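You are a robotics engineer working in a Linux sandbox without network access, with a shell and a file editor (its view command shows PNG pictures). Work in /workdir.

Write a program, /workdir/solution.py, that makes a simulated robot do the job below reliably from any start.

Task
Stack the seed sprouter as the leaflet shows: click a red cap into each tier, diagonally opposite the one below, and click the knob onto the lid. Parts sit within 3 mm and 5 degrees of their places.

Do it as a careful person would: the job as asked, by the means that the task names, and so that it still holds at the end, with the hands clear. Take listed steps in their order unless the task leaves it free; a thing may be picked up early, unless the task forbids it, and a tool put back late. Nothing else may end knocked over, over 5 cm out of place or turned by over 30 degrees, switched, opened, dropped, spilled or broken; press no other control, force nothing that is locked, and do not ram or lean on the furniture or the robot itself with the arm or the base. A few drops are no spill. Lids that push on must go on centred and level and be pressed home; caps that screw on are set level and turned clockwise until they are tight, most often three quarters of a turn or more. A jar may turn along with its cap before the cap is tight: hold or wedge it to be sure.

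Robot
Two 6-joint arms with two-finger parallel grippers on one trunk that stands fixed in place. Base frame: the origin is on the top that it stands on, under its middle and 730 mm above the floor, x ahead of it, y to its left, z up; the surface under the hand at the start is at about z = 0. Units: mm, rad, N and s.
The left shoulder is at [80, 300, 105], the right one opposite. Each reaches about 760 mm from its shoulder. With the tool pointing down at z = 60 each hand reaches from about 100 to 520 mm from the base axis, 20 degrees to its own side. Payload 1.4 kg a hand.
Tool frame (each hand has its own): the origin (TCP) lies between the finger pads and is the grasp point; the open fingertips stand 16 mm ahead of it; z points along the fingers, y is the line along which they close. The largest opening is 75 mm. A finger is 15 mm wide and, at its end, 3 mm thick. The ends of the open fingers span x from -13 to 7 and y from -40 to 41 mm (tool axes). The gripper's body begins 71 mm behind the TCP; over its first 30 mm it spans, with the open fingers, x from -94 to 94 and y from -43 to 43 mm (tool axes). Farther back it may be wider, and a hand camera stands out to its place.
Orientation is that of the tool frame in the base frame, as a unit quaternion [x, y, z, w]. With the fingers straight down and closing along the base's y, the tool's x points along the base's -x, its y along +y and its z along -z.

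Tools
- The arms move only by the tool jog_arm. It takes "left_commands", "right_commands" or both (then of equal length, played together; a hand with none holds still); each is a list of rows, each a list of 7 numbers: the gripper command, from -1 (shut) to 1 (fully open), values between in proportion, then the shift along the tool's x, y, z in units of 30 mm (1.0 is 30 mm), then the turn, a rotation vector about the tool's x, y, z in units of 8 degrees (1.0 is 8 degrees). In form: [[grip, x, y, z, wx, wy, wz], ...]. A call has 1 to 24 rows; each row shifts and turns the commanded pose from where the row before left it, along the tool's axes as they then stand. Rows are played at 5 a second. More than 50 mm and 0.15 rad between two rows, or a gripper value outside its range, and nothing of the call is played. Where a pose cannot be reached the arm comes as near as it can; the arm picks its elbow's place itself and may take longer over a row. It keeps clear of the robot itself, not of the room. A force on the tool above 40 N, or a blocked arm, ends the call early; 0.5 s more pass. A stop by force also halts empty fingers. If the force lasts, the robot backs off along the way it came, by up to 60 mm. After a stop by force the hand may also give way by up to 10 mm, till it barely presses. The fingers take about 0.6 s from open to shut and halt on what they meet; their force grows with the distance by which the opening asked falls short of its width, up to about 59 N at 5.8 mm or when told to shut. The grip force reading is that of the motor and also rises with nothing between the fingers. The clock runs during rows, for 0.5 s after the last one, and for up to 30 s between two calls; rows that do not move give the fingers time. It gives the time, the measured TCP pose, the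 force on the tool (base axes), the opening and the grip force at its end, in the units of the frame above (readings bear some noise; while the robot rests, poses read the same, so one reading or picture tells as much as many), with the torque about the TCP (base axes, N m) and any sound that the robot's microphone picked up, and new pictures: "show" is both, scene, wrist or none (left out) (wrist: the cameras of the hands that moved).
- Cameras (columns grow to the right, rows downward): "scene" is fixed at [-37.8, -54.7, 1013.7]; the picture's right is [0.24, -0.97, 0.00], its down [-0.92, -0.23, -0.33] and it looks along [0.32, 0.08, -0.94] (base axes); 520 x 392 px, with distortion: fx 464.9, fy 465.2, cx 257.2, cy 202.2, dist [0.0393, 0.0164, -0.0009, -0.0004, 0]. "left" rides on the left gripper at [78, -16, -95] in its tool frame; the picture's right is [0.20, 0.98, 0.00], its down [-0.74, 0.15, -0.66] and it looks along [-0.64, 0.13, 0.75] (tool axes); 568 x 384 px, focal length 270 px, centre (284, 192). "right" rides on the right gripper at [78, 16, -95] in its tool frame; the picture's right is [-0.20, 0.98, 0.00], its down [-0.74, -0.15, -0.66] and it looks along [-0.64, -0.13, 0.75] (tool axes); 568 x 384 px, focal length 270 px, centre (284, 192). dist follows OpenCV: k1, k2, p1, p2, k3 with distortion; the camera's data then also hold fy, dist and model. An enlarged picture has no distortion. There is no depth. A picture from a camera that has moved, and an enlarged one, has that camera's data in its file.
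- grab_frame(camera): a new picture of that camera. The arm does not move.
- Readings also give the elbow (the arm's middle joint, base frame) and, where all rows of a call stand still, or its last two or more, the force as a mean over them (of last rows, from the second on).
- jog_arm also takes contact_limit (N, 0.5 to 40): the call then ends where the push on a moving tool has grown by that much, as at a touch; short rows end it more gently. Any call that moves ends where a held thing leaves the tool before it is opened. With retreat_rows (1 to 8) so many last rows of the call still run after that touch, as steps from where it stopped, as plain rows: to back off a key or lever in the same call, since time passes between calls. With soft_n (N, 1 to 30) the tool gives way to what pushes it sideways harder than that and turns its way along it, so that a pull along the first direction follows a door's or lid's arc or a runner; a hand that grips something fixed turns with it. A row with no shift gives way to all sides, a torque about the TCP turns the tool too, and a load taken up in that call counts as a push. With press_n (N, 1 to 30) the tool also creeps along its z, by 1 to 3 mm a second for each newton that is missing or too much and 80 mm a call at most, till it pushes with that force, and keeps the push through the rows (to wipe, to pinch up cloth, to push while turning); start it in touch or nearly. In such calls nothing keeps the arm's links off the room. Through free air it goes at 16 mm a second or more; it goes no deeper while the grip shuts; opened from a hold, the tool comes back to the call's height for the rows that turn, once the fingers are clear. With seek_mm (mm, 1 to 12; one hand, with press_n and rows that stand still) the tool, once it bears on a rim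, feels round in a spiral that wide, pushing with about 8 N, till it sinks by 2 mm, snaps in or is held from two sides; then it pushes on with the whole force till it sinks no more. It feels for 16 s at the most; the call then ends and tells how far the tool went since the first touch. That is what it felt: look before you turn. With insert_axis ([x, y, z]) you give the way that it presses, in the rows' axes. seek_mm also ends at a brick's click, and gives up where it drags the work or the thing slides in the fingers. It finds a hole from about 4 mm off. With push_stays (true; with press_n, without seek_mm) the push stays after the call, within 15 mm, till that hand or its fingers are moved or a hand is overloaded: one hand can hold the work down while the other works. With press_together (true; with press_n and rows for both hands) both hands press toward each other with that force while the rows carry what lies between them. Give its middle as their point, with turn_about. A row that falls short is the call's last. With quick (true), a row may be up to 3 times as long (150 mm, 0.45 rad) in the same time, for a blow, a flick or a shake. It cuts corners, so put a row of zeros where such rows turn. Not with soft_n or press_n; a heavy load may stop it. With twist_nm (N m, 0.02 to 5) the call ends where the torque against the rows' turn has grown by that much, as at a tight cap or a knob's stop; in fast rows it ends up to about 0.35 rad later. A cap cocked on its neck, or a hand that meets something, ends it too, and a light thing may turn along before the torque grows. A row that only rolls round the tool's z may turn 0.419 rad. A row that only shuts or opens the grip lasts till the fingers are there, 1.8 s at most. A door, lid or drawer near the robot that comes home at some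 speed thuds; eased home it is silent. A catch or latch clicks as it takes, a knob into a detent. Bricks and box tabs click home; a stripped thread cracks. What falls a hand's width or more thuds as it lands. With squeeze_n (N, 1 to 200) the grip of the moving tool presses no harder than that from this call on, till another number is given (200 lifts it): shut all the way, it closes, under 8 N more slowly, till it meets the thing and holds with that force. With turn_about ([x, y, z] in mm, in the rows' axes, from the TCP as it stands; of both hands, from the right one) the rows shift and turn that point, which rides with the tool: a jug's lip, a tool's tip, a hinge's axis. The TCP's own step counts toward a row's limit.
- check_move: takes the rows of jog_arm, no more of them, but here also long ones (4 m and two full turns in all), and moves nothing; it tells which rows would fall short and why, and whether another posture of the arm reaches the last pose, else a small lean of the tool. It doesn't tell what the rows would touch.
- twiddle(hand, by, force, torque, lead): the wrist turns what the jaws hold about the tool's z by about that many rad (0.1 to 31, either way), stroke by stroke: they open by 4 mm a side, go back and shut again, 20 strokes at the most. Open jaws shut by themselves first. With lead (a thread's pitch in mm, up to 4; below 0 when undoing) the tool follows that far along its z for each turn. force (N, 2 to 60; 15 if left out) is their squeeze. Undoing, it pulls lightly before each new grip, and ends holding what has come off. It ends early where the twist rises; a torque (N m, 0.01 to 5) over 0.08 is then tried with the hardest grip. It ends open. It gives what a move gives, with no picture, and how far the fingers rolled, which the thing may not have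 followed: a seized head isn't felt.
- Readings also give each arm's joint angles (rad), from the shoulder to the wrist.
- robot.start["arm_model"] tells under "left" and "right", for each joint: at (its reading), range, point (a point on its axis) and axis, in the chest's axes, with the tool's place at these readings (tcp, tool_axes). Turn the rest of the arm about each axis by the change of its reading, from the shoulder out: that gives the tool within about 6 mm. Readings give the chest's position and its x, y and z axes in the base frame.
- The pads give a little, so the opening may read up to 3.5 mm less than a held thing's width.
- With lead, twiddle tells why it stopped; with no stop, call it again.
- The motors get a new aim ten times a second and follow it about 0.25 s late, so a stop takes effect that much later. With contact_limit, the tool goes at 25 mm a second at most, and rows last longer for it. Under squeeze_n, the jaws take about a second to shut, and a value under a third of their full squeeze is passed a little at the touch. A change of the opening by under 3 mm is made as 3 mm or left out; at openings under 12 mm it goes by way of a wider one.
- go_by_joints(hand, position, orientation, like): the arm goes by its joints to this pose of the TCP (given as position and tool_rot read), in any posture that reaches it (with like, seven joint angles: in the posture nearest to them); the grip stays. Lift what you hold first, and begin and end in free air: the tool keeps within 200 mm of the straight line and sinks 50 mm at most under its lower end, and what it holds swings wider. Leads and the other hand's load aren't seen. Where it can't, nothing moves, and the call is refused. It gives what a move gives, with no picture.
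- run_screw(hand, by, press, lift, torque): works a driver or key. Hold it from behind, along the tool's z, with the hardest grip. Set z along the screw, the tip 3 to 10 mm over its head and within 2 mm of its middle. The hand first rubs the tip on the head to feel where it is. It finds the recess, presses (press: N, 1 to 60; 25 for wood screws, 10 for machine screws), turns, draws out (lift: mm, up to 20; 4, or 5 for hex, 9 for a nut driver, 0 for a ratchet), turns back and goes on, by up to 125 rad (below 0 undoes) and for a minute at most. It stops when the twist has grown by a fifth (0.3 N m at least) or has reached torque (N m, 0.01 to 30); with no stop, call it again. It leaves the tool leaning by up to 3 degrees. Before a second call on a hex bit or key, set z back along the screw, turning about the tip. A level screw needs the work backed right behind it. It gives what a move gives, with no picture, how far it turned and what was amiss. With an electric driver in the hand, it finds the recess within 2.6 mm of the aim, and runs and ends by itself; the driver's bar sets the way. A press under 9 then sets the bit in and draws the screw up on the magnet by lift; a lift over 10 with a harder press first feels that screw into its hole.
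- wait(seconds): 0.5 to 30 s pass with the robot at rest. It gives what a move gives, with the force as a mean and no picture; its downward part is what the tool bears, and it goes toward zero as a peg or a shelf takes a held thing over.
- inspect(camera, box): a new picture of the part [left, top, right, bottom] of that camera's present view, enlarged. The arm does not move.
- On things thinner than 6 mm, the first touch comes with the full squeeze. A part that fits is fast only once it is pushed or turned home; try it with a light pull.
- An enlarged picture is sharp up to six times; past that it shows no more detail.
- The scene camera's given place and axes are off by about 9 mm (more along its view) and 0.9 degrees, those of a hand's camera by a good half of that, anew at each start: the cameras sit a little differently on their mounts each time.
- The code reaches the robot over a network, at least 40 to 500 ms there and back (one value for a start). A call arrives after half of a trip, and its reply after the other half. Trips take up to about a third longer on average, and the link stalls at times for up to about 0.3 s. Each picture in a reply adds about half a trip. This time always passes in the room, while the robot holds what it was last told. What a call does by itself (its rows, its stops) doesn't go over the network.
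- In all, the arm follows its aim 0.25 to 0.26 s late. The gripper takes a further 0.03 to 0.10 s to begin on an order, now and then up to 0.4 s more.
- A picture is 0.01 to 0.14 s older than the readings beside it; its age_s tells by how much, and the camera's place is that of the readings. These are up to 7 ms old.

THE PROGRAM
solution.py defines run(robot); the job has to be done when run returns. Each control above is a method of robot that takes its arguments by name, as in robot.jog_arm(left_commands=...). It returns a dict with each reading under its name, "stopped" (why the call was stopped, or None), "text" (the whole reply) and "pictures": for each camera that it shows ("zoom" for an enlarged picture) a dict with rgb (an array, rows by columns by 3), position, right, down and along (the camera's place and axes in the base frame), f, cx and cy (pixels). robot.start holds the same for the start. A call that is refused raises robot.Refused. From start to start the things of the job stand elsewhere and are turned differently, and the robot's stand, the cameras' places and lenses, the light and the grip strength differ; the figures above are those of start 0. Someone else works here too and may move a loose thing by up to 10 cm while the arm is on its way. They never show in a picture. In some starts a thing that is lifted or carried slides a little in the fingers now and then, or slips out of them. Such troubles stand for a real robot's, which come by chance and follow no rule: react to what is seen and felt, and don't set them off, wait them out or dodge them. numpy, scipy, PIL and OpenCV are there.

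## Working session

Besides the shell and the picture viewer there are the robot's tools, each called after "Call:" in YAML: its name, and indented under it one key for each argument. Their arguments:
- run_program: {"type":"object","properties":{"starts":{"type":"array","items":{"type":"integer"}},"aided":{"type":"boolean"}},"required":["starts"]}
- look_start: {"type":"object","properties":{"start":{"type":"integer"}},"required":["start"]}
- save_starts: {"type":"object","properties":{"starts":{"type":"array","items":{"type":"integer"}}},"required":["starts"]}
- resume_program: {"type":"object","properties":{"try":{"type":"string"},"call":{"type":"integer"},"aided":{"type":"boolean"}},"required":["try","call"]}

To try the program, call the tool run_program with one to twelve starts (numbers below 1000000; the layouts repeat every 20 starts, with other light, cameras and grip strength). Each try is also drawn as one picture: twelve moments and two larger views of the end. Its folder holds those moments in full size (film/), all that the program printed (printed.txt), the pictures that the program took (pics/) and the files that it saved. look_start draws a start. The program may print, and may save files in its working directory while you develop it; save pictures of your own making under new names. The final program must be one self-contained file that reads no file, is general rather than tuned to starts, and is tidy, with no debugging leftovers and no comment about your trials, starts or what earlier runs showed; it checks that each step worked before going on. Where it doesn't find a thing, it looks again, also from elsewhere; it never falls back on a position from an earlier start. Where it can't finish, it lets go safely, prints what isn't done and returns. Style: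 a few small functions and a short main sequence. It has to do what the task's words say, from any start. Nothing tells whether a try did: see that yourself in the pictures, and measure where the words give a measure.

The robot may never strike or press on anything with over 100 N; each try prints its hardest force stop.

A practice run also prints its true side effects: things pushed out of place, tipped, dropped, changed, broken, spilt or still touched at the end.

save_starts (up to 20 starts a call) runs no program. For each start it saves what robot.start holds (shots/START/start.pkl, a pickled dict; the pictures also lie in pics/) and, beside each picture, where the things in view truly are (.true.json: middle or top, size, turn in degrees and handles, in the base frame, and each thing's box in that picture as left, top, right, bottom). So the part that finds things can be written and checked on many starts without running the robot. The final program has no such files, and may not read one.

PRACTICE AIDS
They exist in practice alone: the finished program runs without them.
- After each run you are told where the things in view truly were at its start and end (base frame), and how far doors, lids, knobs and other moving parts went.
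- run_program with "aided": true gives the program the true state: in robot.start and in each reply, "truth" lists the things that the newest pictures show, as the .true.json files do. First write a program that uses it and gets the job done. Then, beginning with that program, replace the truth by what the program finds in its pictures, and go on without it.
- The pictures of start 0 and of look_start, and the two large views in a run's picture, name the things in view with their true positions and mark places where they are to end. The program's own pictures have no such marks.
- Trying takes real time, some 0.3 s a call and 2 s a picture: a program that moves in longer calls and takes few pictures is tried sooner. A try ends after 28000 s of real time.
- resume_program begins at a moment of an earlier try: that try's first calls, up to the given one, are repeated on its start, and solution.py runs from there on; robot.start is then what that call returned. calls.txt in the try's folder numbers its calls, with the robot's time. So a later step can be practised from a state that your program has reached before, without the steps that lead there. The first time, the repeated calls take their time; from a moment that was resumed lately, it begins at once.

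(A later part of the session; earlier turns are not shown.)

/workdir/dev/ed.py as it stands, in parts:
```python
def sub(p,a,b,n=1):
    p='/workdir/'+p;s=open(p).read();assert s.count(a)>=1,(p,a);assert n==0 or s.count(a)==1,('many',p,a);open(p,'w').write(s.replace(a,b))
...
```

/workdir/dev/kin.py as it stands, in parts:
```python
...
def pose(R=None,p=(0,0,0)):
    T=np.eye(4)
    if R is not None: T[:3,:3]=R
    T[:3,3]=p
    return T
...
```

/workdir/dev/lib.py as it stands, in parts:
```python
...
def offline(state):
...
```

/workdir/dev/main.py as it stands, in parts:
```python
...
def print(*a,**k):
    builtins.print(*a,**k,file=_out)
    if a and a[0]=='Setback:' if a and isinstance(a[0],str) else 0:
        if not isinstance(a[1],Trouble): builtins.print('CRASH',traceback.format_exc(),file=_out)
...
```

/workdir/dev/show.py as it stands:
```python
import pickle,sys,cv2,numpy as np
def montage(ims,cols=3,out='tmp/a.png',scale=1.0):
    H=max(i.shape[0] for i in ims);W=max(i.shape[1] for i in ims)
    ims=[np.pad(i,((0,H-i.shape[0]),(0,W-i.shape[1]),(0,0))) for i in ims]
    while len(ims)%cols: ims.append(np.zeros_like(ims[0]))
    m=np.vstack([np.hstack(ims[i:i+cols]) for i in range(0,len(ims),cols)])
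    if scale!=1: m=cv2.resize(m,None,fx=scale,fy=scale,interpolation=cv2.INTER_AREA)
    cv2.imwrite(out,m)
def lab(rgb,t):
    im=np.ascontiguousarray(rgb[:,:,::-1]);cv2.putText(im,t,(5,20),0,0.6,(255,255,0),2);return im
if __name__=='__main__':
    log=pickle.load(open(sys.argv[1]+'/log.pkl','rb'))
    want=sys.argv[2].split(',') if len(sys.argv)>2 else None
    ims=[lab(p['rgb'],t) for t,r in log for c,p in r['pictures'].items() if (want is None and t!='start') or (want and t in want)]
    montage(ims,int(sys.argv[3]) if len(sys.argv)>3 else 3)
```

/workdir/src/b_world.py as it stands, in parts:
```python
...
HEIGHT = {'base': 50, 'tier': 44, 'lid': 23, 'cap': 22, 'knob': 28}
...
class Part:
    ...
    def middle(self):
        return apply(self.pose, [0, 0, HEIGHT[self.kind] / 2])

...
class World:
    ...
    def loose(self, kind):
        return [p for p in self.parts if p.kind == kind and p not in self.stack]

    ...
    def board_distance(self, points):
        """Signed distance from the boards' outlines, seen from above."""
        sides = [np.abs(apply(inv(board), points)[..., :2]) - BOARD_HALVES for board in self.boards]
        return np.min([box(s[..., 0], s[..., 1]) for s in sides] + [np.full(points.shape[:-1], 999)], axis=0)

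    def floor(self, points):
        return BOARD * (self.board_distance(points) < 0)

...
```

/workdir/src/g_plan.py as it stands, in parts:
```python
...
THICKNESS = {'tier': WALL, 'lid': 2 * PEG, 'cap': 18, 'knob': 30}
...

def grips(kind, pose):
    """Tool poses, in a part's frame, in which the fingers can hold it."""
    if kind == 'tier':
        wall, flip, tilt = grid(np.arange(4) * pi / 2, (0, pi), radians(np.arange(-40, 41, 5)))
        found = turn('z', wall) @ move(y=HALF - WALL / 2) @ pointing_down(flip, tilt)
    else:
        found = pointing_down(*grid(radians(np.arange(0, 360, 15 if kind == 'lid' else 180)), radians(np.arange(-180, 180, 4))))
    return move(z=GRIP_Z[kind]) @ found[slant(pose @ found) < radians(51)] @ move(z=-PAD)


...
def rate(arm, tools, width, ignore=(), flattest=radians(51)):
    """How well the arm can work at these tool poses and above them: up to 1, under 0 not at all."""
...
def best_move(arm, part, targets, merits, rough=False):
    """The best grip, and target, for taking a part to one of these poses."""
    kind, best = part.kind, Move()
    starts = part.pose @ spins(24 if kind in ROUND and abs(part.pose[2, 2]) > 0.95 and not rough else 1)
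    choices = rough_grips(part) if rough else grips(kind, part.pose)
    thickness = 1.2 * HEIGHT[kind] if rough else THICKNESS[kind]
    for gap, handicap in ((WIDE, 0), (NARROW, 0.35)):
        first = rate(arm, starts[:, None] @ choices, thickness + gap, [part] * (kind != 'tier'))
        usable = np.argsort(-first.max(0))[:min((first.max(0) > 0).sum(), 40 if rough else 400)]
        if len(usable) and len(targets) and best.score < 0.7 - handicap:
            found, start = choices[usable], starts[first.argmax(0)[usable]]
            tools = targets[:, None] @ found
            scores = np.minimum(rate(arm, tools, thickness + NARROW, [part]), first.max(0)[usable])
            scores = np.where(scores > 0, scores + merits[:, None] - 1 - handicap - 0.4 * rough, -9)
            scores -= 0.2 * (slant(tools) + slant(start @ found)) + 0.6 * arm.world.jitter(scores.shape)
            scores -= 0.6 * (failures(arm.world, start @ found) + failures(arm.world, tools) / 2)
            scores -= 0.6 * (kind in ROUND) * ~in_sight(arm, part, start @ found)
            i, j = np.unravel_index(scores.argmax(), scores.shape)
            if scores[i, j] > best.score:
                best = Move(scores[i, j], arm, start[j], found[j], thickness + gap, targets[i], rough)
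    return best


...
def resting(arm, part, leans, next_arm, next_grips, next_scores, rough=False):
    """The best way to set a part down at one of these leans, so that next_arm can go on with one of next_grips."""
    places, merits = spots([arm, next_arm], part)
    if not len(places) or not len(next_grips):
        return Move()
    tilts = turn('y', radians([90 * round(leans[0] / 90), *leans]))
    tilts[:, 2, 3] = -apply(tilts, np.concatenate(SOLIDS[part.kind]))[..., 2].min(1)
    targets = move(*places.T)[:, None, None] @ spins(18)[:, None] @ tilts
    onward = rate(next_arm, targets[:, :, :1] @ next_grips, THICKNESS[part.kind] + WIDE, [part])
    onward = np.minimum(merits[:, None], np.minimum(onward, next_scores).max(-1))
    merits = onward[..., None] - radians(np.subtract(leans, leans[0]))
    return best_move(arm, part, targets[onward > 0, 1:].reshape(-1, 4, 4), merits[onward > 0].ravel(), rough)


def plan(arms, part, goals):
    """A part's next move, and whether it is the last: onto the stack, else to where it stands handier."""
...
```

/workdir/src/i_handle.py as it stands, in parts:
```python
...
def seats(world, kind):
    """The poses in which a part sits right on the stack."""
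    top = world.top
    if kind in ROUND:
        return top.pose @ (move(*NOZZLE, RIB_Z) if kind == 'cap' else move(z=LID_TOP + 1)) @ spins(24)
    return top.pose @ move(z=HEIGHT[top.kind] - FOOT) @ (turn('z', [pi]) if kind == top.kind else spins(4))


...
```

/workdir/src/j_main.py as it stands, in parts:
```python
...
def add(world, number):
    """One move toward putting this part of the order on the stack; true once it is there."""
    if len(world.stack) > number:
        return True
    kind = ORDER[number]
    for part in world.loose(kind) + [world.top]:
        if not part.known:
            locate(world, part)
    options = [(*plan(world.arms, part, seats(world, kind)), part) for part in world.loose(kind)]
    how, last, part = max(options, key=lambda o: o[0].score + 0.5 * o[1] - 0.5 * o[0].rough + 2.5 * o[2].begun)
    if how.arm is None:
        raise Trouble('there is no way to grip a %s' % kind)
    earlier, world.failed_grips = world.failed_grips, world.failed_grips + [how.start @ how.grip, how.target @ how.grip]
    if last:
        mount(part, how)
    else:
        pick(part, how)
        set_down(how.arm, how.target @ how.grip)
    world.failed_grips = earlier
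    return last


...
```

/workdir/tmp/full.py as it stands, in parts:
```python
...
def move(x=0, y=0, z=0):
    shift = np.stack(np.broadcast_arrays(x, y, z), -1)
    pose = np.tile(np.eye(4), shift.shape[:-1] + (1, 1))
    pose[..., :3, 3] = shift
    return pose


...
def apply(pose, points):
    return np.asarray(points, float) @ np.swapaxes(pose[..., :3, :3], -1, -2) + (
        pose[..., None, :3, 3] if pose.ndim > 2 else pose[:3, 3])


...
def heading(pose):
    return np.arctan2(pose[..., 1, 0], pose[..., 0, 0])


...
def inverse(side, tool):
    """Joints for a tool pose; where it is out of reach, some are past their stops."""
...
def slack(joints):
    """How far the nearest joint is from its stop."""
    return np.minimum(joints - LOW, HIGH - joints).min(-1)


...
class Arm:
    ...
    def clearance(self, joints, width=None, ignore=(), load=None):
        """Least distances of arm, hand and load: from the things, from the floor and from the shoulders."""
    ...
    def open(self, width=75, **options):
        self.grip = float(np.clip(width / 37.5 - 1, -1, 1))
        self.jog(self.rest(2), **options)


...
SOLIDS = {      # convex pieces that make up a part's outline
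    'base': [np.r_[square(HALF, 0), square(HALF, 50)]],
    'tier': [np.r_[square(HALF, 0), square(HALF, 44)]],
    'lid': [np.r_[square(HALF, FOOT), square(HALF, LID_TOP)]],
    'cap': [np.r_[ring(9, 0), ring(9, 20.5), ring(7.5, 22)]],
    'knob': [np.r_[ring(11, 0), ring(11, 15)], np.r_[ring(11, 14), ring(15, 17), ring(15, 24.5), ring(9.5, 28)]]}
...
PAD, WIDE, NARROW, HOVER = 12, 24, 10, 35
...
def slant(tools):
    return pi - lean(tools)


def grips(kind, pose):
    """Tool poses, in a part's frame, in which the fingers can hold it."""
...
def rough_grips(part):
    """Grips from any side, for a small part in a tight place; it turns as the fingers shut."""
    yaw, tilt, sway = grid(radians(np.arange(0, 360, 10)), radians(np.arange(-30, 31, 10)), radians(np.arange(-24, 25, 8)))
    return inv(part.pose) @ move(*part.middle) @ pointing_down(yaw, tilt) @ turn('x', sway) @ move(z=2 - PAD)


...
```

```bash
cd /workdir; cat src/a_geom.py src/b_world.py src/c_arm.py
```

```text
"""Stacks a seed sprouter: three tiers with a siphon cap each, the lid and its knob.

Poses are 4 x 4 matrices in mm, often in batches. A part's frame has its origin in the
middle of its underside. Everything is found and measured with the two hand cameras.
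"""
from collections import namedtuple

import cv2
import numpy as np
from numpy import pi, radians
from numpy.linalg import inv, norm
from scipy import ndimage
from scipy.sparse.csgraph import dijkstra
from scipy.spatial.transform import Rotation


class Trouble(Exception):
    """A step did not work."""


# ---------------------------------------------------------------- geometry

def move(x=0, y=0, z=0):
    shift = np.stack(np.broadcast_arrays(x, y, z), -1)
    pose = np.tile(np.eye(4), shift.shape[:-1] + (1, 1))
    pose[..., :3, 3] = shift
    return pose


def turn(axis, angle):
    i, j = {'x': (1, 2), 'y': (2, 0), 'z': (0, 1)}[axis]
    pose = np.tile(np.eye(4), np.shape(angle) + (1, 1))
    pose[..., i, i] = pose[..., j, j] = np.cos(angle)
    pose[..., j, i] = np.sin(angle)
    pose[..., i, j] = -np.sin(angle)
    return pose


def twist(step):
    """The pose for a shift and a rotation vector."""
    pose = np.eye(4)
    pose[:3, :3] = cv2.Rodrigues(np.array(step[3:], float))[0]
    pose[:3, 3] = step[:3]
    return pose


def untwist(pose):
    return np.r_[pose[:3, 3], Rotation.from_matrix(pose[:3, :3]).as_rotvec()]


def apply(pose, points):
    return np.asarray(points, float) @ np.swapaxes(pose[..., :3, :3], -1, -2) + (
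        pose[..., None, :3, 3] if pose.ndim > 2 else pose[:3, 3])


def grid(*axes):
    return [a.ravel() for a in np.meshgrid(*axes, indexing='ij')]


def heading(pose):
    return np.arctan2(pose[..., 1, 0], pose[..., 0, 0])


def lean(pose):
    """Angle between a pose's z and the vertical."""
    return np.arccos(np.clip(pose[..., 2, 2], -1, 1))


def levelled(pose):
    return move(*pose[:3, 3]) @ turn('z', heading(pose))


def pointing_down(yaw, tilt):
    """Tool orientation with the camera looking toward yaw; tilt swings the fingers that way."""
    return turn('z', yaw) @ turn('y', pi - np.asarray(tilt))


# ---------------------------------------------------------------- arm kinematics

SIDES = {'left': 1, 'right': -1}
SHOULDER, UPPER, FORE, BEND, NECK, HAND = (20, 0, 104.9), 264, 252.2, 0.2402, 73.9, (44, 0, 166.4)
LOW = np.array([-2.583, -1.535, 0.45, -1.535, 0.035, -2.059])
HIGH = np.array([3.019, 2.059, 3.054, 1.535, 3.106, 2.059])
STICTION = np.array([4, 7, 9, 6, 7, 7]) * 1e-3
STIFFNESS = np.array([80, 80, 80, 10, 10, 10]) * 1e3


def links(side, joints):
    """Frames of the upper arm, forearm, wrist and tool."""
    a, b, c, d, e, f = np.moveaxis(np.asarray(joints), -1, 0)
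    upper = move(60, 300 * side) @ turn('z', -side * a) @ move(*SHOULDER) @ turn('y', b)
    fore = upper @ move(z=UPPER) @ turn('y', c - BEND)
    wrist = fore @ move(z=FORE) @ turn('y', d + BEND)
    tool = wrist @ move(z=NECK) @ turn('x', side * (pi / 2 - e)) @ turn('z', -side * f) @ move(*HAND)
    return upper, fore, wrist, tool


def forward(side, joints):
    return links(side, joints)[-1]


def inverse(side, tool):
    """Joints for a tool pose; where it is out of reach, some are past their stops."""
    x, y, z = np.moveaxis(tool[..., :3, 3] - tool[..., :3, :3] @ HAND - [60, 300 * side, SHOULDER[2]], -1, 0)
    swing = np.arctan2(y, x)
    local = turn('z', -swing) @ tool
    pitch = np.arctan2(local[..., 0, 2], local[..., 2, 2]) % (2 * pi)
    sway = -np.arcsin(np.clip(local[..., 1, 2], -1, 1))
    roll = heading(turn('x', -sway) @ turn('y', -pitch) @ local)
    out, up = np.hypot(x, y) - SHOULDER[0] - NECK * np.sin(pitch), z - NECK * np.cos(pitch)
    elbow = np.arccos(np.clip((out ** 2 + up ** 2 - UPPER ** 2 - FORE ** 2) / (2 * UPPER * FORE), -1, 1))
    lift = np.arctan2(out, up) - np.arctan2(FORE * np.sin(elbow), UPPER + FORE * np.cos(elbow))
    return np.stack([-side * swing, lift, elbow + BEND, pitch - lift - elbow - BEND,
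                     pi / 2 - side * sway, -side * roll], -1)


def slack(joints):
    """How far the nearest joint is from its stop."""
    return np.minimum(joints - LOW, HIGH - joints).min(-1)


# ---------------------------------------------------------------- parts and room

HALF, CORNER, WALL, BOARD, BOARD_HALVES = 62, 18, 3, 10, (150, 120)
HEIGHT = {'base': 50, 'tier': 44, 'lid': 23, 'cap': 22, 'knob': 28}
RADIUS = {'base': 80, 'tier': 80, 'lid': 80, 'cap': 9, 'knob': 15}
NEEDED = {'base': 1, 'tier': 3, 'lid': 1, 'cap': 3, 'knob': 1}
ROUND = ('cap', 'knob')
FOOT, LID_TOP, PEG, NOZZLE, LEAFLET_WIDTH = 7, 12, 6, (28, 28), 420
NOWHERE = move(x=-2000)


class Part:
    def __init__(self, kind, pose):
        self.kind, self.pose = kind, pose
        self.known = False      # it has been measured from close by and not been disturbed since
        self.begun = False      # it has been picked up, so it is seen to before its likes

    @property
    def middle(self):
        return apply(self.pose, [0, 0, HEIGHT[self.kind] / 2])

    def distance(self, points):
        """Signed distance of points from the part's surface."""
        x, y, z = np.moveaxis(apply(inv(self.pose), points), -1, 0)
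        height = HEIGHT[self.kind]
        if self.kind in ROUND:
            return prism(np.hypot(x, y) - RADIUS[self.kind], z, height)
        side = box(np.abs(x) - HALF + CORNER, np.abs(y) - HALF + CORNER) - CORNER
        if self.kind == 'lid':
            return np.minimum(prism(side, z, LID_TOP), prism(np.hypot(x, y) - PEG, z, height))
        return np.minimum(prism(np.abs(side + WALL / 2) - WALL / 2, z, height), prism(side, z, 6))

    def balls(self):
        """Spheres (x, y, z, radius) that cover the part."""
        height = HEIGHT[self.kind]
        if self.kind in ROUND:
            return np.array([[0, 0, height / 2, RADIUS[self.kind] + 2]])
        x, y, z = grid(np.linspace(-54, 54, 5), np.linspace(-54, 54, 5), [8] if self.kind == 'lid' else [8, height - 8])
        return np.c_[x, y, z, np.full(len(x), 8)]


def like(pose, other, kind):
    """The symmetric twin of a pose that is nearest to another pose."""
    period = {'tier': pi, 'base': pi / 2, 'lid': pi / 2}[kind]
    return pose @ turn('z', period * np.round(heading(inv(pose) @ other) / period))


def box(a, b):
    return np.hypot(np.maximum(a, 0), np.maximum(b, 0)) + np.minimum(np.maximum(a, b), 0)


def prism(side, z, height):
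    return box(side, np.abs(z - height / 2) - height / 2)


def shoulder_distance(points):
    """Distance from the arms' columns and the plates that they stand on."""
    x, y, z = points[..., 0] - 60, np.abs(points[..., 1]) - 300, points[..., 2]
    return np.minimum(box(np.hypot(x, y) - 42, z - 130), box(box(np.abs(x) - 36, np.abs(y) - 100), z - 20))


def hand_balls(side, width):
    """Spheres that cover the gripper and its camera, in the tool frame."""
    slices = ((14, -3, 5, 2), (5, -12, 4, 3), (-7, -24, 3, 4), (-20, -36, 1, 6), (-33, -52, -1, 9), (-56, -82, -5, 13))
    balls = [(x, y * (width / 2 + r), z, r) for z, far, near, r in slices
             for x in np.linspace(far, near, 3 if z > 0 else 4) for y in (-1, 1)]
    balls += [(x, y, -76, 27) for x in (-70, -44, -18) for y in (-24, 24)]
    balls += [(-44, 0, -120, 33), (-44, 0, -165, 36), (30, -8 * side, -118, 14), (87, -18 * side, -106, 17)]
    return np.array(balls, float)


class World:
    """What is known of the table: parts, boards and the leaflet."""

    def __init__(self):
        self.arms, self.parts, self.stack, self.boards = [], [], [], []
        self.table = 65                      # until all is found, nothing goes lower than this
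        self.leaflet = (405, -430, 230)      # foot line and both ends; at first, wherever it may stand
        self.setbacks, self.failed_grips, self.random = 0, [], np.random.default_rng(0)

    def jitter(self, shape=None):
        """Noise from 0 to 1 at most for choices, so that what keeps going wrong is tried differently."""
        return self.random.uniform(0, np.clip(self.setbacks - 1, 0, 4) / 4, shape)

    def loose(self, kind):
        return [p for p in self.parts if p.kind == kind and p not in self.stack]

    @property
    def top(self):
        return [p for p in self.stack if p.kind not in ROUND][-1]

    def update(self, part, pose):
        """Note a measured pose; the whole stack goes along with a part of it."""
        part.known = True
        if part not in self.stack:
            part.pose = pose
            return
        change = levelled(like(pose, part.pose, part.kind)) @ inv(part.pose)
        for other in self.stack:
            other.pose = change @ other.pose

    def landing(self, eye, place):
        """Where a small thing that shows at this place lies: there, or on a big part in the line of sight."""
        for part in sorted((p for p in self.parts if p.kind not in ROUND), key=lambda p: -p.pose[2, 3]):
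            point = eye + (place - eye) * (part.pose[2, 3] + 16 - eye[2]) / (place[2] - eye[2])
            if np.abs(apply(inv(part.pose), point)[:2]).max() < HALF - 6:
                return point
        return place

    def board_distance(self, points):
        """Signed distance from the boards' outlines, seen from above."""
        sides = [np.abs(apply(inv(board), points)[..., :2]) - BOARD_HALVES for board in self.boards]
        return np.min([box(s[..., 0], s[..., 1]) for s in sides] + [np.full(points.shape[:-1], 999)], axis=0)

    def floor(self, points):
        return BOARD * (self.board_distance(points) < 0)

    def floor_distance(self, points):
        return np.minimum(points[..., 2] - self.table, box(self.board_distance(points) - 3, points[..., 2] - BOARD))

    def leaflet_distance(self, points):
        x, y, z = np.moveaxis(points, -1, 0)
        foot, right, left = self.leaflet
        return box(np.maximum(0.94 * (foot - x) + 0.34 * z, z - 270), np.maximum(right - y, y - left))

    def distance(self, points, ignore=()):
        """Distance from everything that stands on the table."""
        pole = norm(points[..., :2], axis=-1)
        found = [self.leaflet_distance(points), pole - 38, box(pole - 55, points[..., 2] - 70), shoulder_distance(points)]
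        return np.min(found + [p.distance(points) for p in self.parts if p not in ignore], axis=0)

# ---------------------------------------------------------------- moving an arm

PARKED = np.array([-1.0, -0.3, 1.6, 1.3, 1.57, 0])
MARGIN = 18


class Arm:
    """One arm. Its poses and joints are the true ones, as far as its calibration knows them."""

    def __init__(self, robot, name, world):
        self.robot, self.name, self.side, self.world = robot, name, SIDES[name], world
        self.sag, self.balance, self.tips = np.zeros(6), np.ones(3, np.float32), None
        self.grip, self.held, self.hold, self.snaps = 1., None, None, 0
        self.note(robot.start)
        self.aim, self.offset = self.read.copy(), np.zeros(6)
        picture = robot.start['pictures'][name]
        camera = move(*picture['position'])
        camera[:3, :3] = Rotation.from_matrix(np.c_[picture['right'], picture['down'], picture['along']]).as_matrix()
        self.mount = self.told_mount = inv(self.tool) @ camera

    def note(self, reply):
        pose = move(*reply[self.name + '_position'])
        pose[:3, :3] = Rotation.from_quat(reply[self.name + '_tool_rot']).as_matrix()
        self.reply, self.read = reply, inverse(self.side, pose)
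        self.width = reply[self.name + '_width']
        self.snaps += 'snap' in str(reply.get('heard'))

    @property
    def joints(self):
        return self.read + self.offset

    @property
    def tool(self):
        return forward(self.side, self.joints)

    def reachable(self, tools, spare=0.05):
        return slack(inverse(self.side, tools) - self.offset) > spare

    def clearance(self, joints, width=None, ignore=(), load=None):
        """Least distances of arm, hand and load: from the things, from the floor and from the shoulders."""
        balls = hand_balls(self.side, self.width if width is None else width)
        if load is not None:
            balls = np.r_[balls, load]
        upper, fore, wrist, tool = links(self.side, joints)
        points = np.concatenate([apply(tool, balls[:, :3]), apply(wrist, [[0, 0, 0], [45, 0, NECK], [-45, 0, NECK]]),
                                 apply(fore, [[0, 0, 130], [0, 0, 190]])], -2)
        radii = np.r_[balls[:, 3], [42] * 5]
        other_arm = norm(points[..., :2] - [50, -285 * self.side], axis=-1) - 95
        things = np.minimum(self.world.distance(points, (*ignore, self.held)), other_arm) - radii
        x, y, z = np.moveaxis(apply(inv(upper), points[..., :-5, :]), -1, 0)
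        own = box(np.hypot(x, y), np.abs(z - UPPER / 2) - UPPER / 2) - 50 - radii[:-5]
        floor, shoulders = self.world.floor_distance(points) - radii, shoulder_distance(points) - radii
        return np.minimum(things.min(-1), own.min(-1)), floor.min(-1), shoulders.min(-1)

    def room(self, joints):
        """Clearance of the arm as it is now, with what it carries."""
        load = None
        if self.held:
            load = self.held.balls()
            load[:, :3] = apply(self.hold, load[:, :3])
        return np.min(self.clearance(joints, load=load), axis=0)

    def route(self, goal):
        """Waypoints to the goal: the shortest free way through a random roadmap."""
        ends = np.array([self.joints, goal])
        end_room, end_places = self.room(ends), forward(self.side, ends)[:, :3, 3]

        def free(a, b):
            path = np.linspace(a, b, int(np.abs(b - a).max() / 0.04) + 2)
            away = norm(forward(self.side, path)[:, None, :3, 3] - end_places, axis=-1)
            return (self.room(path) > np.minimum(MARGIN, (end_room - 1 + 0.1 * away).min(1))).all()

        if free(*ends):
            return [goal]
        for spread in (0.2, 0.35, 0.55):
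            nodes = ends[0] + self.world.random.uniform(-0.1, 1.1, (400, 1)).clip(0, 1) * (goal - ends[0])
            nodes += self.world.random.normal(0, spread, nodes.shape) * [0.7, 1, 1, 1, 0.6, 0.6]
            nodes = nodes[slack(nodes - self.offset) > 0.08]
            nodes = np.r_[ends, nodes[self.room(nodes) > MARGIN + 5][:70]]
            places = np.c_[forward(self.side, nodes)[:, :3, 3] * [1, 1, 1.5], nodes * 120]
            cost, checked = norm(places[:, None] - places, axis=-1) + 40, set()
            for _ in range(400):
                before = dijkstra(cost, indices=1, return_predecessors=True)[1]
                path = [0]
                while path[-1] >= 0 and path[-1] != 1:
                    path.append(before[path[-1]])
                if path[-1] < 0:
                    break
                for a, b in zip(path, path[1:]):
                    if (a, b) not in checked and not free(nodes[a], nodes[b]):
                        cost[a, b] = cost[b, a] = 0
                        break
                    checked.add((a, b))
                else:
                    return nodes[path[1:]]
        raise Trouble('no free way for the %s arm' % self.name)

    def jog(self, rows, **options):
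        for i in range(0, len(rows), 24):
            self.note(self.robot.jog_arm(**{self.name + '_commands': rows[i:i + 24]}, **options))
            if self.reply['stopped']:
                return False
        return True

    def rest(self, count):
        return [[self.grip, 0, 0, 0, 0, 0, 0]] * count

    def rows(self, aims, step=26):
        """Rows of jog_arm that lead from the present aim through these ones, straight in the joints."""
        rows = []
        for aim in aims:
            tools = forward(self.side, np.linspace(self.aim, aim, 12))
            length = norm(np.diff(tools[:, :3, 3], axis=0), axis=1).max() * 11
            count = int(max(length / step, np.abs(aim - self.aim).sum() / 0.14)) + 1
            tools = forward(self.side, np.linspace(self.aim, aim, count + 1))
            rows += [[self.grip, *(untwist(d) / np.repeat([30, radians(8)], 3)).tolist()]
                     for d in inv(tools[:-1]) @ tools[1:]]
            rows += self.rest(1)
            self.aim = aim
        return rows

    def order(self, aim):
        """Give the motors an absolute aim close by; false if the robot refuses it."""
        aim = np.clip(aim, LOW + 0.004, HIGH - 0.004)
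        pose = forward(self.side, aim)
        try:
            self.note(self.robot.go_by_joints(
                hand=self.name, position=pose[:3, 3].tolist(), like=np.insert(aim, 2, 0).tolist(),
                orientation=Rotation.from_matrix(pose[:3, :3]).as_quat().tolist()))
        except self.robot.Refused:
            return False
        self.aim = aim
        return True

    def send(self, aim):
        if not self.order(aim):
            self.jog(self.rows([aim]))
        if self.reply['stopped']:
            raise Trouble('the %s arm stopped: %s' % (self.name, self.reply['stopped']))

    def regain(self, back=0):
        """After a stop or a shortfall, set the aim where the arm is; failing that, a little way back."""
        self.aim = self.read + self.sag
        for share in (0, 0.05, 0.15):
            if self.order(self.aim + share * back):
                break

    def travel(self, goal):
        """Go through free air to these joints; the other arm first makes way."""
        for other in self.world.arms:
            if other is not self and goal is not PARKED and np.abs(other.joints - PARKED).max() > 0.15:
                other.travel(PARKED)
        start, aims = self.read, [joints - self.offset + self.sag for joints in self.route(goal)]
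        if not self.jog(self.rows(aims) + self.rest(2)) or np.abs(goal - self.joints).max() > 0.08:
            why = self.reply['stopped'] or 'it fell short'
            self.regain(start - self.read)
            raise Trouble('the %s arm stopped on its way: %s' % (self.name, why))

    def go(self, tool):
        self.travel(inverse(self.side, tool))

    def step(self, tool, learn=0.4):
        """One step to a near pose, aiming beyond it by as much as the joints stick."""
        goal = inverse(self.side, tool)
        if not self.reachable(tool, -0.12):
            raise Trouble('a pose is out of reach')
        self.send(goal - self.offset + self.sag + STICTION * np.tanh((goal - self.joints) / 1.5e-3))
        self.sag = np.clip(self.sag + learn * np.clip(goal - self.joints, -0.01, 0.01), -0.03, 0.03)
        return self.tool[:3, 3] - tool[:3, 3]

    def settle(self, tool, within=0.6):
        """Correct the pose step by step; the longer it takes, the more error is put up with."""
        for i in range(14):
            if norm(self.step(tool)) < max(within, 0.3 * (i - 2)):
                return
        raise Trouble('the %s hand does not get to its place' % self.name)

    def line(self, tool, pitch=14, learn=0.3):
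        """Go straight to a pose."""
        start = self.tool
        change = untwist(inv(start) @ tool)
        count = int(max(norm(change[:3]) / pitch, norm(change[3:]) / 0.12)) + 1
        for i in range(1, count + 1):
            self.step(start @ twist(change * i / count), learn)

    def bearing(self, tool, force):
        """The aim at which the hand stays at a pose and pushes its part straight down: the joints are springs."""
        joints = inverse(self.side, tool)
        levers = (forward(self.side, joints + 1e-4 * np.eye(6)) @ self.hold - tool @ self.hold)[:, 2, 3] / 1e-4
        return np.clip(joints - self.offset + self.sag - force * levers / STIFFNESS, LOW + 0.004, HIGH - 0.004)

    def open(self, width=75, **options):
        self.grip = float(np.clip(width / 37.5 - 1, -1, 1))
        self.jog(self.rest(2), **options)
```

```bash
cd /workdir; cat src/h_find.py src/i_handle.py
```

```text
# ---------------------------------------------------------------- keeping track of the parts

def measure(arm, part, guesses, reach):
    """The pose of a part that shows from here near one of these poses, the likeliest first; or None."""
    view = photograph(arm, apply(guesses[0], np.concatenate(SOLIDS[part.kind])), reach + 12)
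    least = 0.55 if part.kind != 'tier' else 0.2 if arm.held and arm.held.kind == 'cap' else 0.4
    best = None
    for guess in guesses:
        pose, share = fit(view, part, inv(view.camera) @ guess, reach)
        if share > least and (part.kind != 'cap' or part is arm.held or open_end(view, pose) >= 0):
            best, least = view.camera @ pose, share + 0.1
        if least > 0.85:
            break
    return best


def confirm(arm, part):
    """Measure a part from where the hand is."""
    small = part.kind in ROUND
    shifts = np.r_[[[0, 0, 0]], ring(9, 0)[::6]] if small else np.zeros((1, 3))
    pose = measure(arm, part, move(*shifts.T) @ part.pose, 4 if small else 8)
    if pose is None:
        part.known = False
        raise Trouble('the %s is not where it was' % part.kind)
    arm.world.update(part, pose)


def visit(arm, part, distances, count, liking=lambda: np.zeros(3)):
    """Take the camera to up to count viewpoints of a part, each from another side."""
    earlier = []
    for _ in range(count):
        joints, rays = viewpoints(arm, part, distances)
        if not len(joints):
            return
        cost = np.abs(joints - arm.joints).sum(1) + sum(40 * np.maximum(rays @ ray - 0.8, 0) for ray in earlier)
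        best = (cost - 15 * np.minimum(np.abs(rays @ liking()), 0.65) + 8 * arm.world.jitter(len(cost))).argmin()
        arm.grip = -1.
        earlier.append(rays[best])
        if arrives(arm, joints[best]):
            yield len(earlier)


def unclaimed(view, part, place):
    """Whether no other known part accounts for something that shows at this place."""
    eye = view.camera[:3, 3]
    ray = (place - eye) / norm(place - eye)
    others = [p for p in view.arm.world.parts if p is not part and p.kind == part.kind and (p.known or p.kind in ROUND)]
    if part.kind in ROUND:
        return all(norm(np.cross(p.middle - eye, ray)) > (12 if p.known else 5) for p in others)
    return all(norm((p.pose[:3, 3] - place) * [1, 1, 4]) > 80 for p in others)


def examine_round(arm, part, distances):
    """Find out how a cap or the knob lies, from two sides or more."""
    kind, costs, axis, sure = part.kind, 0, np.zeros(3), part.kind == 'knob'
    for number in visit(arm, part, distances, 5, lambda: axis * (not sure)):
        view = photograph(arm, corners(part), 25)
        patches = [p for p in blobs(view, kind, RADIUS[kind], 3 * RADIUS[kind], part.middle[2]) if unclaimed(view, part, p[0])]
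        cost, poses = match_axes(view, kind, *min(patches, key=lambda p: norm(p[0] - part.middle))) if patches else ([1], 0)
        if np.min(cost) > 0.06:
            if number > 1 and not axis.any():
                break
            continue
        pose, share = fit_outline(view, inv(view.camera) @ poses[(costs + cost).argmin()], kind, 2)
        end, placed = open_end(view, pose) if kind == 'cap' and share > 0.75 else 0, view.camera @ pose
        costs, sure = costs + cost + (end * AXES[:, :3, 2] @ placed[:3, 2] < 0), sure or end != 0
        part.pose = axial(placed @ move(z=HEIGHT[kind]) @ turn('y', pi) if end < 0 else placed)
        if sure and share > 0.75 and abs(axis @ placed[:3, 2]) > 0.95:
            return part.pose
        axis = placed[:3, 2]
    return None


def examine(world, part):
    """Measure a part from close by, with the nearer arm if it can."""
    distances = (150, 180, 220) if part.kind in ROUND else (170, 220, 260, 310)
    for arm in sorted(world.arms, key=lambda arm: reach(arm, part.middle) + 400 * world.jitter()):
        if len(viewpoints(arm, part, distances)[0]):
            poses = [examine_round(arm, part, distances)] if part.kind in ROUND else (
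                measure(arm, part, [part.pose], 12) for _ in visit(arm, part, distances, 2))
            pose = next((pose for pose in poses if pose is not None), None)
            if pose is not None:
                world.update(part, pose)
            break
    return part.known


def candidates(view, part):
    """Rough poses of what could be the part in a picture."""
    world = view.arm.world
    if part.kind in ROUND:
        places = [world.landing(view.camera[:3, 3], place) for place in spot_small(view, part.kind)]
        return [move(*place) @ move(z=-HEIGHT[part.kind] / 2) for place in places if unclaimed(view, part, place)]
    if part in world.stack:
        levels = [part.pose[2, 3]]
    else:
        levels = [BOARD] + [world.top.pose[2, 3] + HEIGHT[world.top.kind] for _ in world.stack[:1]]
    finder = find_tiers if part.kind == 'tier' else find_yellow
    poses = [view.camera @ pose for level in levels for kind, pose, _ in finder(view, level) if kind == part.kind]
    return [pose for pose in poses if unclaimed(view, part, pose[:3, 3])]


def searching(world, part):
    """Wide pictures: first of where the part was, then of the whole table."""
    spot = Part('cap', move(*part.pose[:3, 3]))
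    arms = sorted(world.arms, key=lambda arm: reach(arm, spot.middle))
    for _ in visit(arms[0], spot, (300, 350), 3):
        yield photograph(arms[0])
    for arm in arms:
        yield from overview(arm)


def locate(world, part):
    """Measure a part where it was last seen; if it is not there, search for it."""
    if examine(world, part):
        return
    last, tried = part.pose, []
    for view in searching(world, part):
        for pose in candidates(view, part):
            if sum(norm(pose[:3, 3] - place) < 15 for place in tried) < 2:
                tried.append(pose[:3, 3])
                world.update(part, pose)
                part.known = False
                if examine(world, part):
                    return
    world.update(part, last)
    part.known = False
    raise Trouble('a %s is not to be found' % part.kind)


# ---------------------------------------------------------------- handling

SQUEEZE = {'tier': 30, 'lid': 40, 'cap': 40, 'knob': 40}
ENTRY = {'tier': FOOT, 'lid': FOOT, 'cap': 15, 'knob': 10}      # how far a part sinks into its seat


def holding(arm):
    return arm.width > 0.6 * THICKNESS[arm.held.kind]


def check_grip(arm):
    if not holding(arm):
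        raise Trouble('the fingers do not hold the %s' % arm.held.kind)


def check_hold(arm):
    """Measure how the part sits in the fingers; it may have slid down or swung about the pads."""
    check_grip(arm)
    swing, slide = grid(radians([0, 14, -14, 28, -28]), (0, 3, 6))
    pads = arm.tool @ move(z=PAD)
    guesses = move(z=-slide) @ pads @ turn('y', swing) @ move(z=-PAD) @ arm.hold
    pose = measure(arm, arm.held, guesses, 3)
    if pose is None:
        raise Trouble('the %s has shifted in the fingers' % arm.held.kind)
    arm.hold = inv(arm.tool) @ pose


def pick(part, how):
    arm, part.pose = how.arm, how.start
    arm.open(how.width)
    arm.go(move(z=HOVER) @ part.pose @ how.grip)
    confirm(arm, part)
    tool = part.pose @ how.grip
    if norm(untwist(inv(how.start @ how.grip) @ tool) / np.repeat([12, 0.3], 3)) > 1:
        raise Trouble('the %s has moved' % part.kind)
    arm.line(tool)
    arm.settle(tool)
    arm.held, part.known, part.begun = part, False, True
    arm.hold = inv(arm.tool) @ part.pose
    arm.hold[1, 3] -= apply(arm.hold @ how.grip, [0, 0, PAD])[1]
    arm.open(0, squeeze_n=SQUEEZE[part.kind])
    check_grip(arm)
    arm.line(move(z=HOVER) @ tool)
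    check_grip(arm)


def lower(arm, tool, entry=3, enough=-9):
    """Come straight down to a pose until something bears the hand or it is low enough; gives the height left."""
    arm.line(move(z=entry + 4) @ tool)
    arm.settle(move(z=entry + 4) @ tool, 0.5)
    for z in np.arange(entry + 1.5, -9, -2.5):
        short = arm.step(move(z=z) @ tool, 0)[2]
        if short > 4.5 or z + short < enough:
            break
    return z + short


def release(arm):
    """Let go where the hand is, and rise."""
    part, tool = arm.held, arm.tool
    arm.step(tool, 0)
    part.pose, arm.held = tool @ arm.hold, None
    arm.open(arm.width + NARROW + 2)
    arm.line(move(z=HOVER) @ tool)


def set_down(arm, tool):
    arm.go(move(z=HOVER) @ tool)
    check_grip(arm)
    lower(arm, tool)
    release(arm)


def seats(world, kind):
    """The poses in which a part sits right on the stack."""
    top = world.top
    if kind in ROUND:
        return top.pose @ (move(*NOZZLE, RIB_Z) if kind == 'cap' else move(z=LID_TOP + 1)) @ spins(24)
    return top.pose @ move(z=HEIGHT[top.kind] - FOOT) @ (turn('z', [pi]) if kind == top.kind else spins(4))


def rub(arm, depth):
    """Slide the held part in a spiral on the edge where it has landed, until it has sunk by depth."""
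    landed = arm.tool
    for i in range(45):
        arm.send(arm.bearing(move(*apply(turn('z', 0.7 * i), [min(i, 2 + 0.11 * i), 0, 0])) @ landed, 5))
        if landed[2, 3] - arm.tool[2, 3] > depth:
            return True
    arm.step(landed, 0)
    return False


def seat(arm):
    """Lower the held part into its seat; gives the seat."""
    world, part, entry = arm.world, arm.held, ENTRY[arm.held.kind]

    def left_to_sink():
        return (arm.tool @ arm.hold - goal)[2, 3]

    for _ in range(3 if part.kind in ROUND else 1):
        check_hold(arm)
        if part.kind in ROUND:
            confirm(arm, world.top)
        goals = seats(world, part.kind)
        goal = goals[np.abs(goals - arm.tool @ arm.hold)[:, :3, :3].sum((1, 2)).argmin()]
        tool = goal @ inv(arm.hold)
        if not arm.reachable(tool, 0.01) or lean(inv(arm.tool) @ tool) > 0.35:
            raise Trouble('the %s sits askew in the fingers' % part.kind)
        if lower(arm, tool, entry, -9 if part.kind in ROUND else 1.5) > entry / 2 and part.kind != 'cap':
            check_hold(arm)
        if left_to_sink() > entry / 2 and rub(arm, 4):
            arm.line(move(z=-3 - left_to_sink()) @ arm.tool, 4, 0)
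        if left_to_sink() < entry / 2:
            return goal
        arm.line(move(z=HOVER) @ tool)
    world.top.known = False
    raise Trouble('the %s does not go into its seat' % part.kind)


def click(arm, snaps):
    """Press the held part ever harder until it is heard to snap in."""
    tool = arm.tool
    for force in range(8, 40, 3):
        arm.send(arm.bearing(tool, force))
        if arm.snaps > snaps:
            return arm.send(arm.bearing(tool, 0))
    arm.line(move(z=HOVER) @ tool)
    raise Trouble('the %s does not click' % arm.held.kind)


def straighten(arm):
    """Swing the lid by its knob, less and less far: that leaves each level in the middle of its play."""
    tool, diagonal = arm.tool, arm.world.top.pose[:3, :3] @ [1, 1, 0]
    for swing in np.repeat([8, -8, 7, -6, 5, -4, 3, -2, 1, 0], 2):
        arm.step(move(*swing * diagonal) @ move(z=min(abs(swing), 1)) @ tool, 0)


def sits(pose, goal):
    error = inv(goal) @ pose
    return norm(error[:2, 3]) < 10 and error[2, 3] < 3 and lean(error) < radians(2) and abs(heading(error)) < 0.1


def fasten(arm, snaps):
    """Click the seated cap or knob in and let go of it."""
    click(arm, snaps)
    arm.world.stack.append(arm.held)
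    if arm.held.kind == 'knob':
        straighten(arm)
    release(arm)


def leave(arm, goal):
    """Let go of the seated tier or lid and see that it sits right, if need be from a second place."""
    part, world = arm.held, arm.world
    release(arm)
    pose = measure(arm, part, [part.pose], 8)
    if pose is not None and sits(pose, goal):
        world.update(part, pose)
    elif not (examine(world, part) and sits(part.pose, goal)):
        raise Trouble('the %s does not sit right' % part.kind)
    measured, part.pose = part.pose, goal
    world.stack.append(part)
    world.update(part, measured)


def mount(part, how):
    """Take a part to the stack and put it in its place."""
    arm, world, snaps = how.arm, how.arm.world, how.arm.snaps
    hover = inv(world.top.pose) @ move(z=HOVER) @ how.target @ how.grip
    if part.kind not in ROUND and norm(part.middle - world.top.middle) > 90:
        arm.open(how.width)
        look = how.target @ how.grip @ move(20, 0, -40)
        arm.go(look if arm.reachable(look) else world.top.pose @ hover)
        confirm(arm, world.top)
    pick(part, how)
    arm.go(world.top.pose @ hover)
    goal = seat(arm)
    if part.kind in ROUND:
        fasten(arm, snaps)
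    else:
        leave(arm, goal)


def put_aside(arm):
    """Set the held part down on a free spot: level if the hand can, else as it hangs."""
    part, world = arm.held, arm.world
    part.pose = arm.tool @ arm.hold
    places, merits = spots([arm], part)
    for pose in [levelled(part.pose)] * bool(lean(part.pose) < radians(45)) + [part.pose]:
        pose = move(*-pose[:3, 3]) @ pose
        pose[2, 3] = -apply(pose, np.concatenate(SOLIDS[part.kind]))[:, 2].min()
        tools = move(*places.T)[:, None] @ spins(24) @ pose @ inv(arm.hold)
        scores = np.minimum(rate(arm, tools, arm.width + NARROW, [part], radians(65)), merits[:, None])
        if (scores > 0).any():
            tool = tools.reshape(-1, 4, 4)[np.where(scores > 0, scores - failures(world, tools), -99).argmax()]
            world.failed_grips.append(tool)
            return set_down(arm, tool)
    raise Trouble('there is no place for the %s' % part.kind)


def recover(arm):
    """After trouble: get the hand empty and up."""
    arm.regain()
    if arm.held in arm.world.stack:
        release(arm)
    if arm.held and not holding(arm):
        eye = arm.tool @ arm.hold
        below = arm.world.landing(eye[:3, 3] + [0, 0, 100], eye[:3, 3] * [1, 1, 0] + [0, 0, 16])
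        arm.held.pose = move(*below - [0, 0, 11]) @ turn('z', heading(eye))
        arm.held = None
    if arm.room(arm.joints) < 10 and arm.reachable(move(z=HOVER) @ arm.tool):
        arm.line(move(z=HOVER) @ arm.tool)
    if arm.held:
        put_aside(arm)
```

View /workdir/runs/038_start95/film.png

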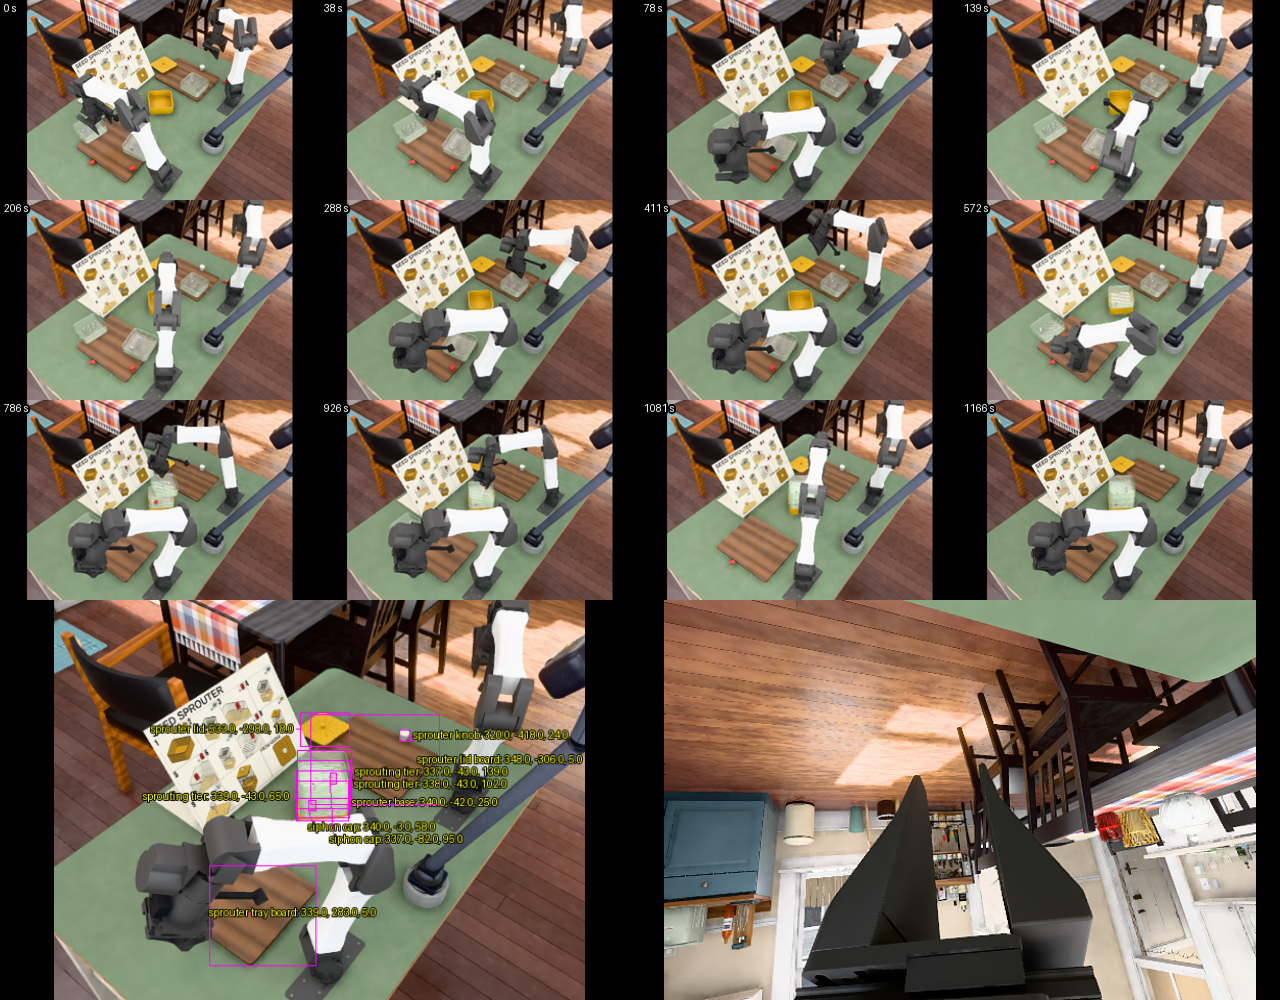

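```bash
cd /workdir; grep -n "cap" runs/038_start95/out.txt | head -30; cat > tmp/t95.py <<'E'
exec(open('/workdir/dev/lib.py').read())
world,arms=offline('runs/038_start95/end.pkl')
p=world.loose('cap')[0]
print(p.pose,p.middle,world.table,[b[:3,3] for b in world.boards],[np.degrees(heading(b)) for b in world.boards],world.board_distance(p.middle[None]))
arm=arms[0]
for rough in (False,True):
    ch=rough_grips(p) if rough else grips('cap',p.pose)
    tools=p.pose@ch
    w=(1.2*22 if rough else 18)
    for gap in (24,10):
        j=inverse(arm.side,np.stack([tools,move(z=HOVER)@tools]))
        ok=(slack(j-arm.offset).min(0)>0.03)&(slant(tools)<radians(51))
        th,fl,sh=arm.clearance(j[:,ok],w+gap,[p])
        print(rough,gap,len(tools),ok.sum(),th.min(0).max(),np.sort(fl[0])[-5:])
E
python tmp/t95.py
```

```text
13:  [160 #57] examine cap True [194.6 334.   21.8] lean 86 yaw 70 ([204.0, 332.0, 19.0], -23.0, 90, [8.0, 30.0])
14:  [166 #59] examine cap True [ 166.9 -412.6   10.8] lean 96 yaw -177 ([160.0, -411.0, 9.0], 92.0, 90, [-2.0, 20.0])
15:  [172 #61] examine cap True [354.  427.    4.1] lean 90 yaw 59 ([365.0, 418.0, 9.0], -32.0, 90, [-2.0, 20.0])
28:===== cap 2
29:PLAN cap left 0.68 lean 5  w 42 from [194.6 334.   21.8] to [305.  350.   10.8] tilts -34 47
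30:PLAN cap right 0.45 lean 19  w 42 from [ 166.9 -412.6   10.8] to [ 230.  -490.     2.9] tilts -28 49
31:PLAN none cap [354.  427.    4.1]
32:  [218 #68] confirm cap share 0.98 [-0.3  0.1 -0.6  2.4  0.7  0. ] w 41.6
35:  [234 #70] examine cap True [264.2 309.9  19.9] lean 90 yaw 69 ([272.0, 306.0, 19.0], 157.0, 90, [9.0, 29.0])
36:PLAN cap left 0.59 lean 12  w 42 from [264.2 309.9  19.9] to [320.  305.   11.9] tilts -30 48
37:PLAN cap right 0.45 lean 19  w 42 from [ 166.9 -412.6   10.8] to [ 230.  -490.     2.9] tilts -28 49
38:PLAN none cap [354.  427.    4.1]
39:  [237 #71] confirm cap share 1.00 [-1.9 -1.9  0.6  0.2  1.  -0.1] w 42.4
40:  [259] lower cap rest -2.3 [ 4.6 -0.4] ([334.0, 300.0, 22.0], 10.0, 10, [10.0, 35.0])
41:  [268 #73] examine cap True [325.  304.9  19.6] lean 1 yaw 70 ([331.0, 301.0, 21.0], 14.0, 0, [10.0, 32.0])
42:PLAN cap left 0.95 last  w 42 from [325.  304.9  19.6] to [340.7   0.9  45.3] tilts 7 8
43:PLAN cap right 0.45 lean 19  w 42 from [ 166.9 -412.6   10.8] to [ 230.  -490.     2.9] tilts -28 49
44:PLAN none cap [354.  427.    4.1]
45:  [272 #74] confirm cap share 1.00 [-2.1  2.6 -1.1  1.4 -0.8  0.1] w 41.6
46:  [286 #75] check_hold cap share 1.00 [ 0.4 -0.5 -1.  -0.3 -0.4  0. ] w 16.7
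48:  [302] lower cap rest 11.9 [-0.3 -0. ] ([341.0, -1.0, 73.0], -141.0, 4, [61.0, 84.0])
50:  [351 #77] check_hold cap share 1.00 [ 0.  -0.4 -0.2 -0.2 -0.3 -0. ] w 16.7
52:  [371] lower cap rest 3.5 [ 1.1 -1.2] ([341.0, -2.0, 64.0], -141.0, 4, [52.0, 76.0])
64:===== cap 4
65:PLAN cap right 0.42 lean 19  w 42 from [ 166.9 -412.6   10.8] to [ 230.  -490.     2.9] tilts -28 49
66:PLAN none cap [354.  427.    4.1]
67:  [427 #83] confirm cap share 0.93 [ 2.  -1.1  0.2 -0.8 -3.8 -0.2] w 41.6
68:  [446] lower cap rest 0.2 [0.2 0.5] ([221.0, -487.0, 13.0], 14.0, 17, [-1.0, 27.0])
69:  [455 #85] examine cap True [ 226.5 -490.3   11.3] lean 1 yaw -1 ([215.0, -487.0, 11.0], 14.0, 0, [0.0, 22.0])
70:PLAN cap right 0.86 last  w 42 from [ 226.5 -490.3   11.3] to [342.1 -75.9  81.8] tilts 11 12
[[  0.     0.86  -0.52 359.67]
 [  0.    -0.52  -0.86 436.38]
 [ -1.     0.    -0.     4.08]
 [  0.     0.     0.     1.  ]] [353.99 426.96   4.06] 0 [array([ 354., -303.,    0.]), array([330., 288.,   0.])] [np.float64(0.0), np.float64(3.0000000000000004)] [17.52]
False 24 52 19 158.32449036734312 [-5.46 -5.39 -5.25 -5.03 -4.89]
False 10 52 19 158.32449036734312 [-2.47 -2.41 -2.4  -2.3  -2.19]
True 24 1764 1057 188.45384081690338 [-1.94 -1.94 -1.94 -1.94 -1.94]
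True 10 1764 1057 188.45384081690338 [-1.94 -1.94 -1.94 -1.94 -1.94]
```

```bash
cd /workdir; cp -r src tmp/src_bak5; cat dev/ed.py; cat dev/mk.sh; cat > tmp/e1.py <<'E'
exec(open('/workdir/dev/ed.py').read())
sub('src/g_plan.py',"""    thickness = 1.2 * HEIGHT[kind] if rough else THICKNESS[kind]
""","""    thickness = 1.2 * HEIGHT[kind] if rough else THICKNESS[kind]
    raised = move(z=max(arm.world.floor(part.middle) - lowest(kind, part.pose), 0))     # it cannot lie in the floor
""")
sub('src/g_plan.py',"first = rate(arm, starts[:, None] @ choices,","first = rate(arm, raised @ starts[:, None] @ choices,")
sub('src/g_plan.py',"""def grips(kind, pose):""","""def lowest(kind, poses):
    return apply(poses, np.concatenate(SOLIDS[kind]))[..., 2].min(-1)


def grips(kind, pose):""")
sub('src/g_plan.py',"tilts[:, 2, 3] = -apply(tilts, np.concatenate(SOLIDS[part.kind]))[..., 2].min(1)","tilts[:, 2, 3] = -lowest(part.kind, tilts)")
sub('src/i_handle.py',"pose[2, 3] = -apply(pose, np.concatenate(SOLIDS[part.kind]))[:, 2].min()","pose[2, 3] = -lowest(part.kind, pose)")
sub('src/j_main.py',"""    if how.arm is None:
""","""    if how.arm is None:
        part.known = False
""")
E
python tmp/e1.py; cat > tmp/t95.py <<'E'
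exec(open('/workdir/dev/lib.py').read())
world,arms=offline('runs/038_start95/end.pkl')
world.setbacks=0
p=world.loose('cap')[0]
how,last=plan(arms,p,seats(world,'cap'));print(how.score,how.rough,how.width,last)
E
python tmp/t95.py
```

```text
def sub(p,a,b,n=1):
    p='/workdir/'+p;s=open(p).read();assert s.count(a)>=1,(p,a);assert n==0 or s.count(a)==1,('many',p,a);open(p,'w').write(s.replace(a,b))
def fn(p,name,new,indent=''):
    """replace a function"""
    import re
    p='/workdir/'+p;s=open(p).read()
    m=re.search(r'^%sdef %s\(.*?(?=\n+(?:%s(?:def |@|class )|[A-Za-z#])|\Z)'%(indent,name,indent),s,re.S|re.M);assert m,name
    open(p,'w').write(s[:m.start()]+new.strip('\n')+(s[m.end():] or '\n'))
#!/bin/bash
cd /workdir; cat src/*.py "$1" dev/dbg.py "${@:2}" > solution.py; python3 -m py_compile solution.py
0.5900856779189104 True 50.4 False
```

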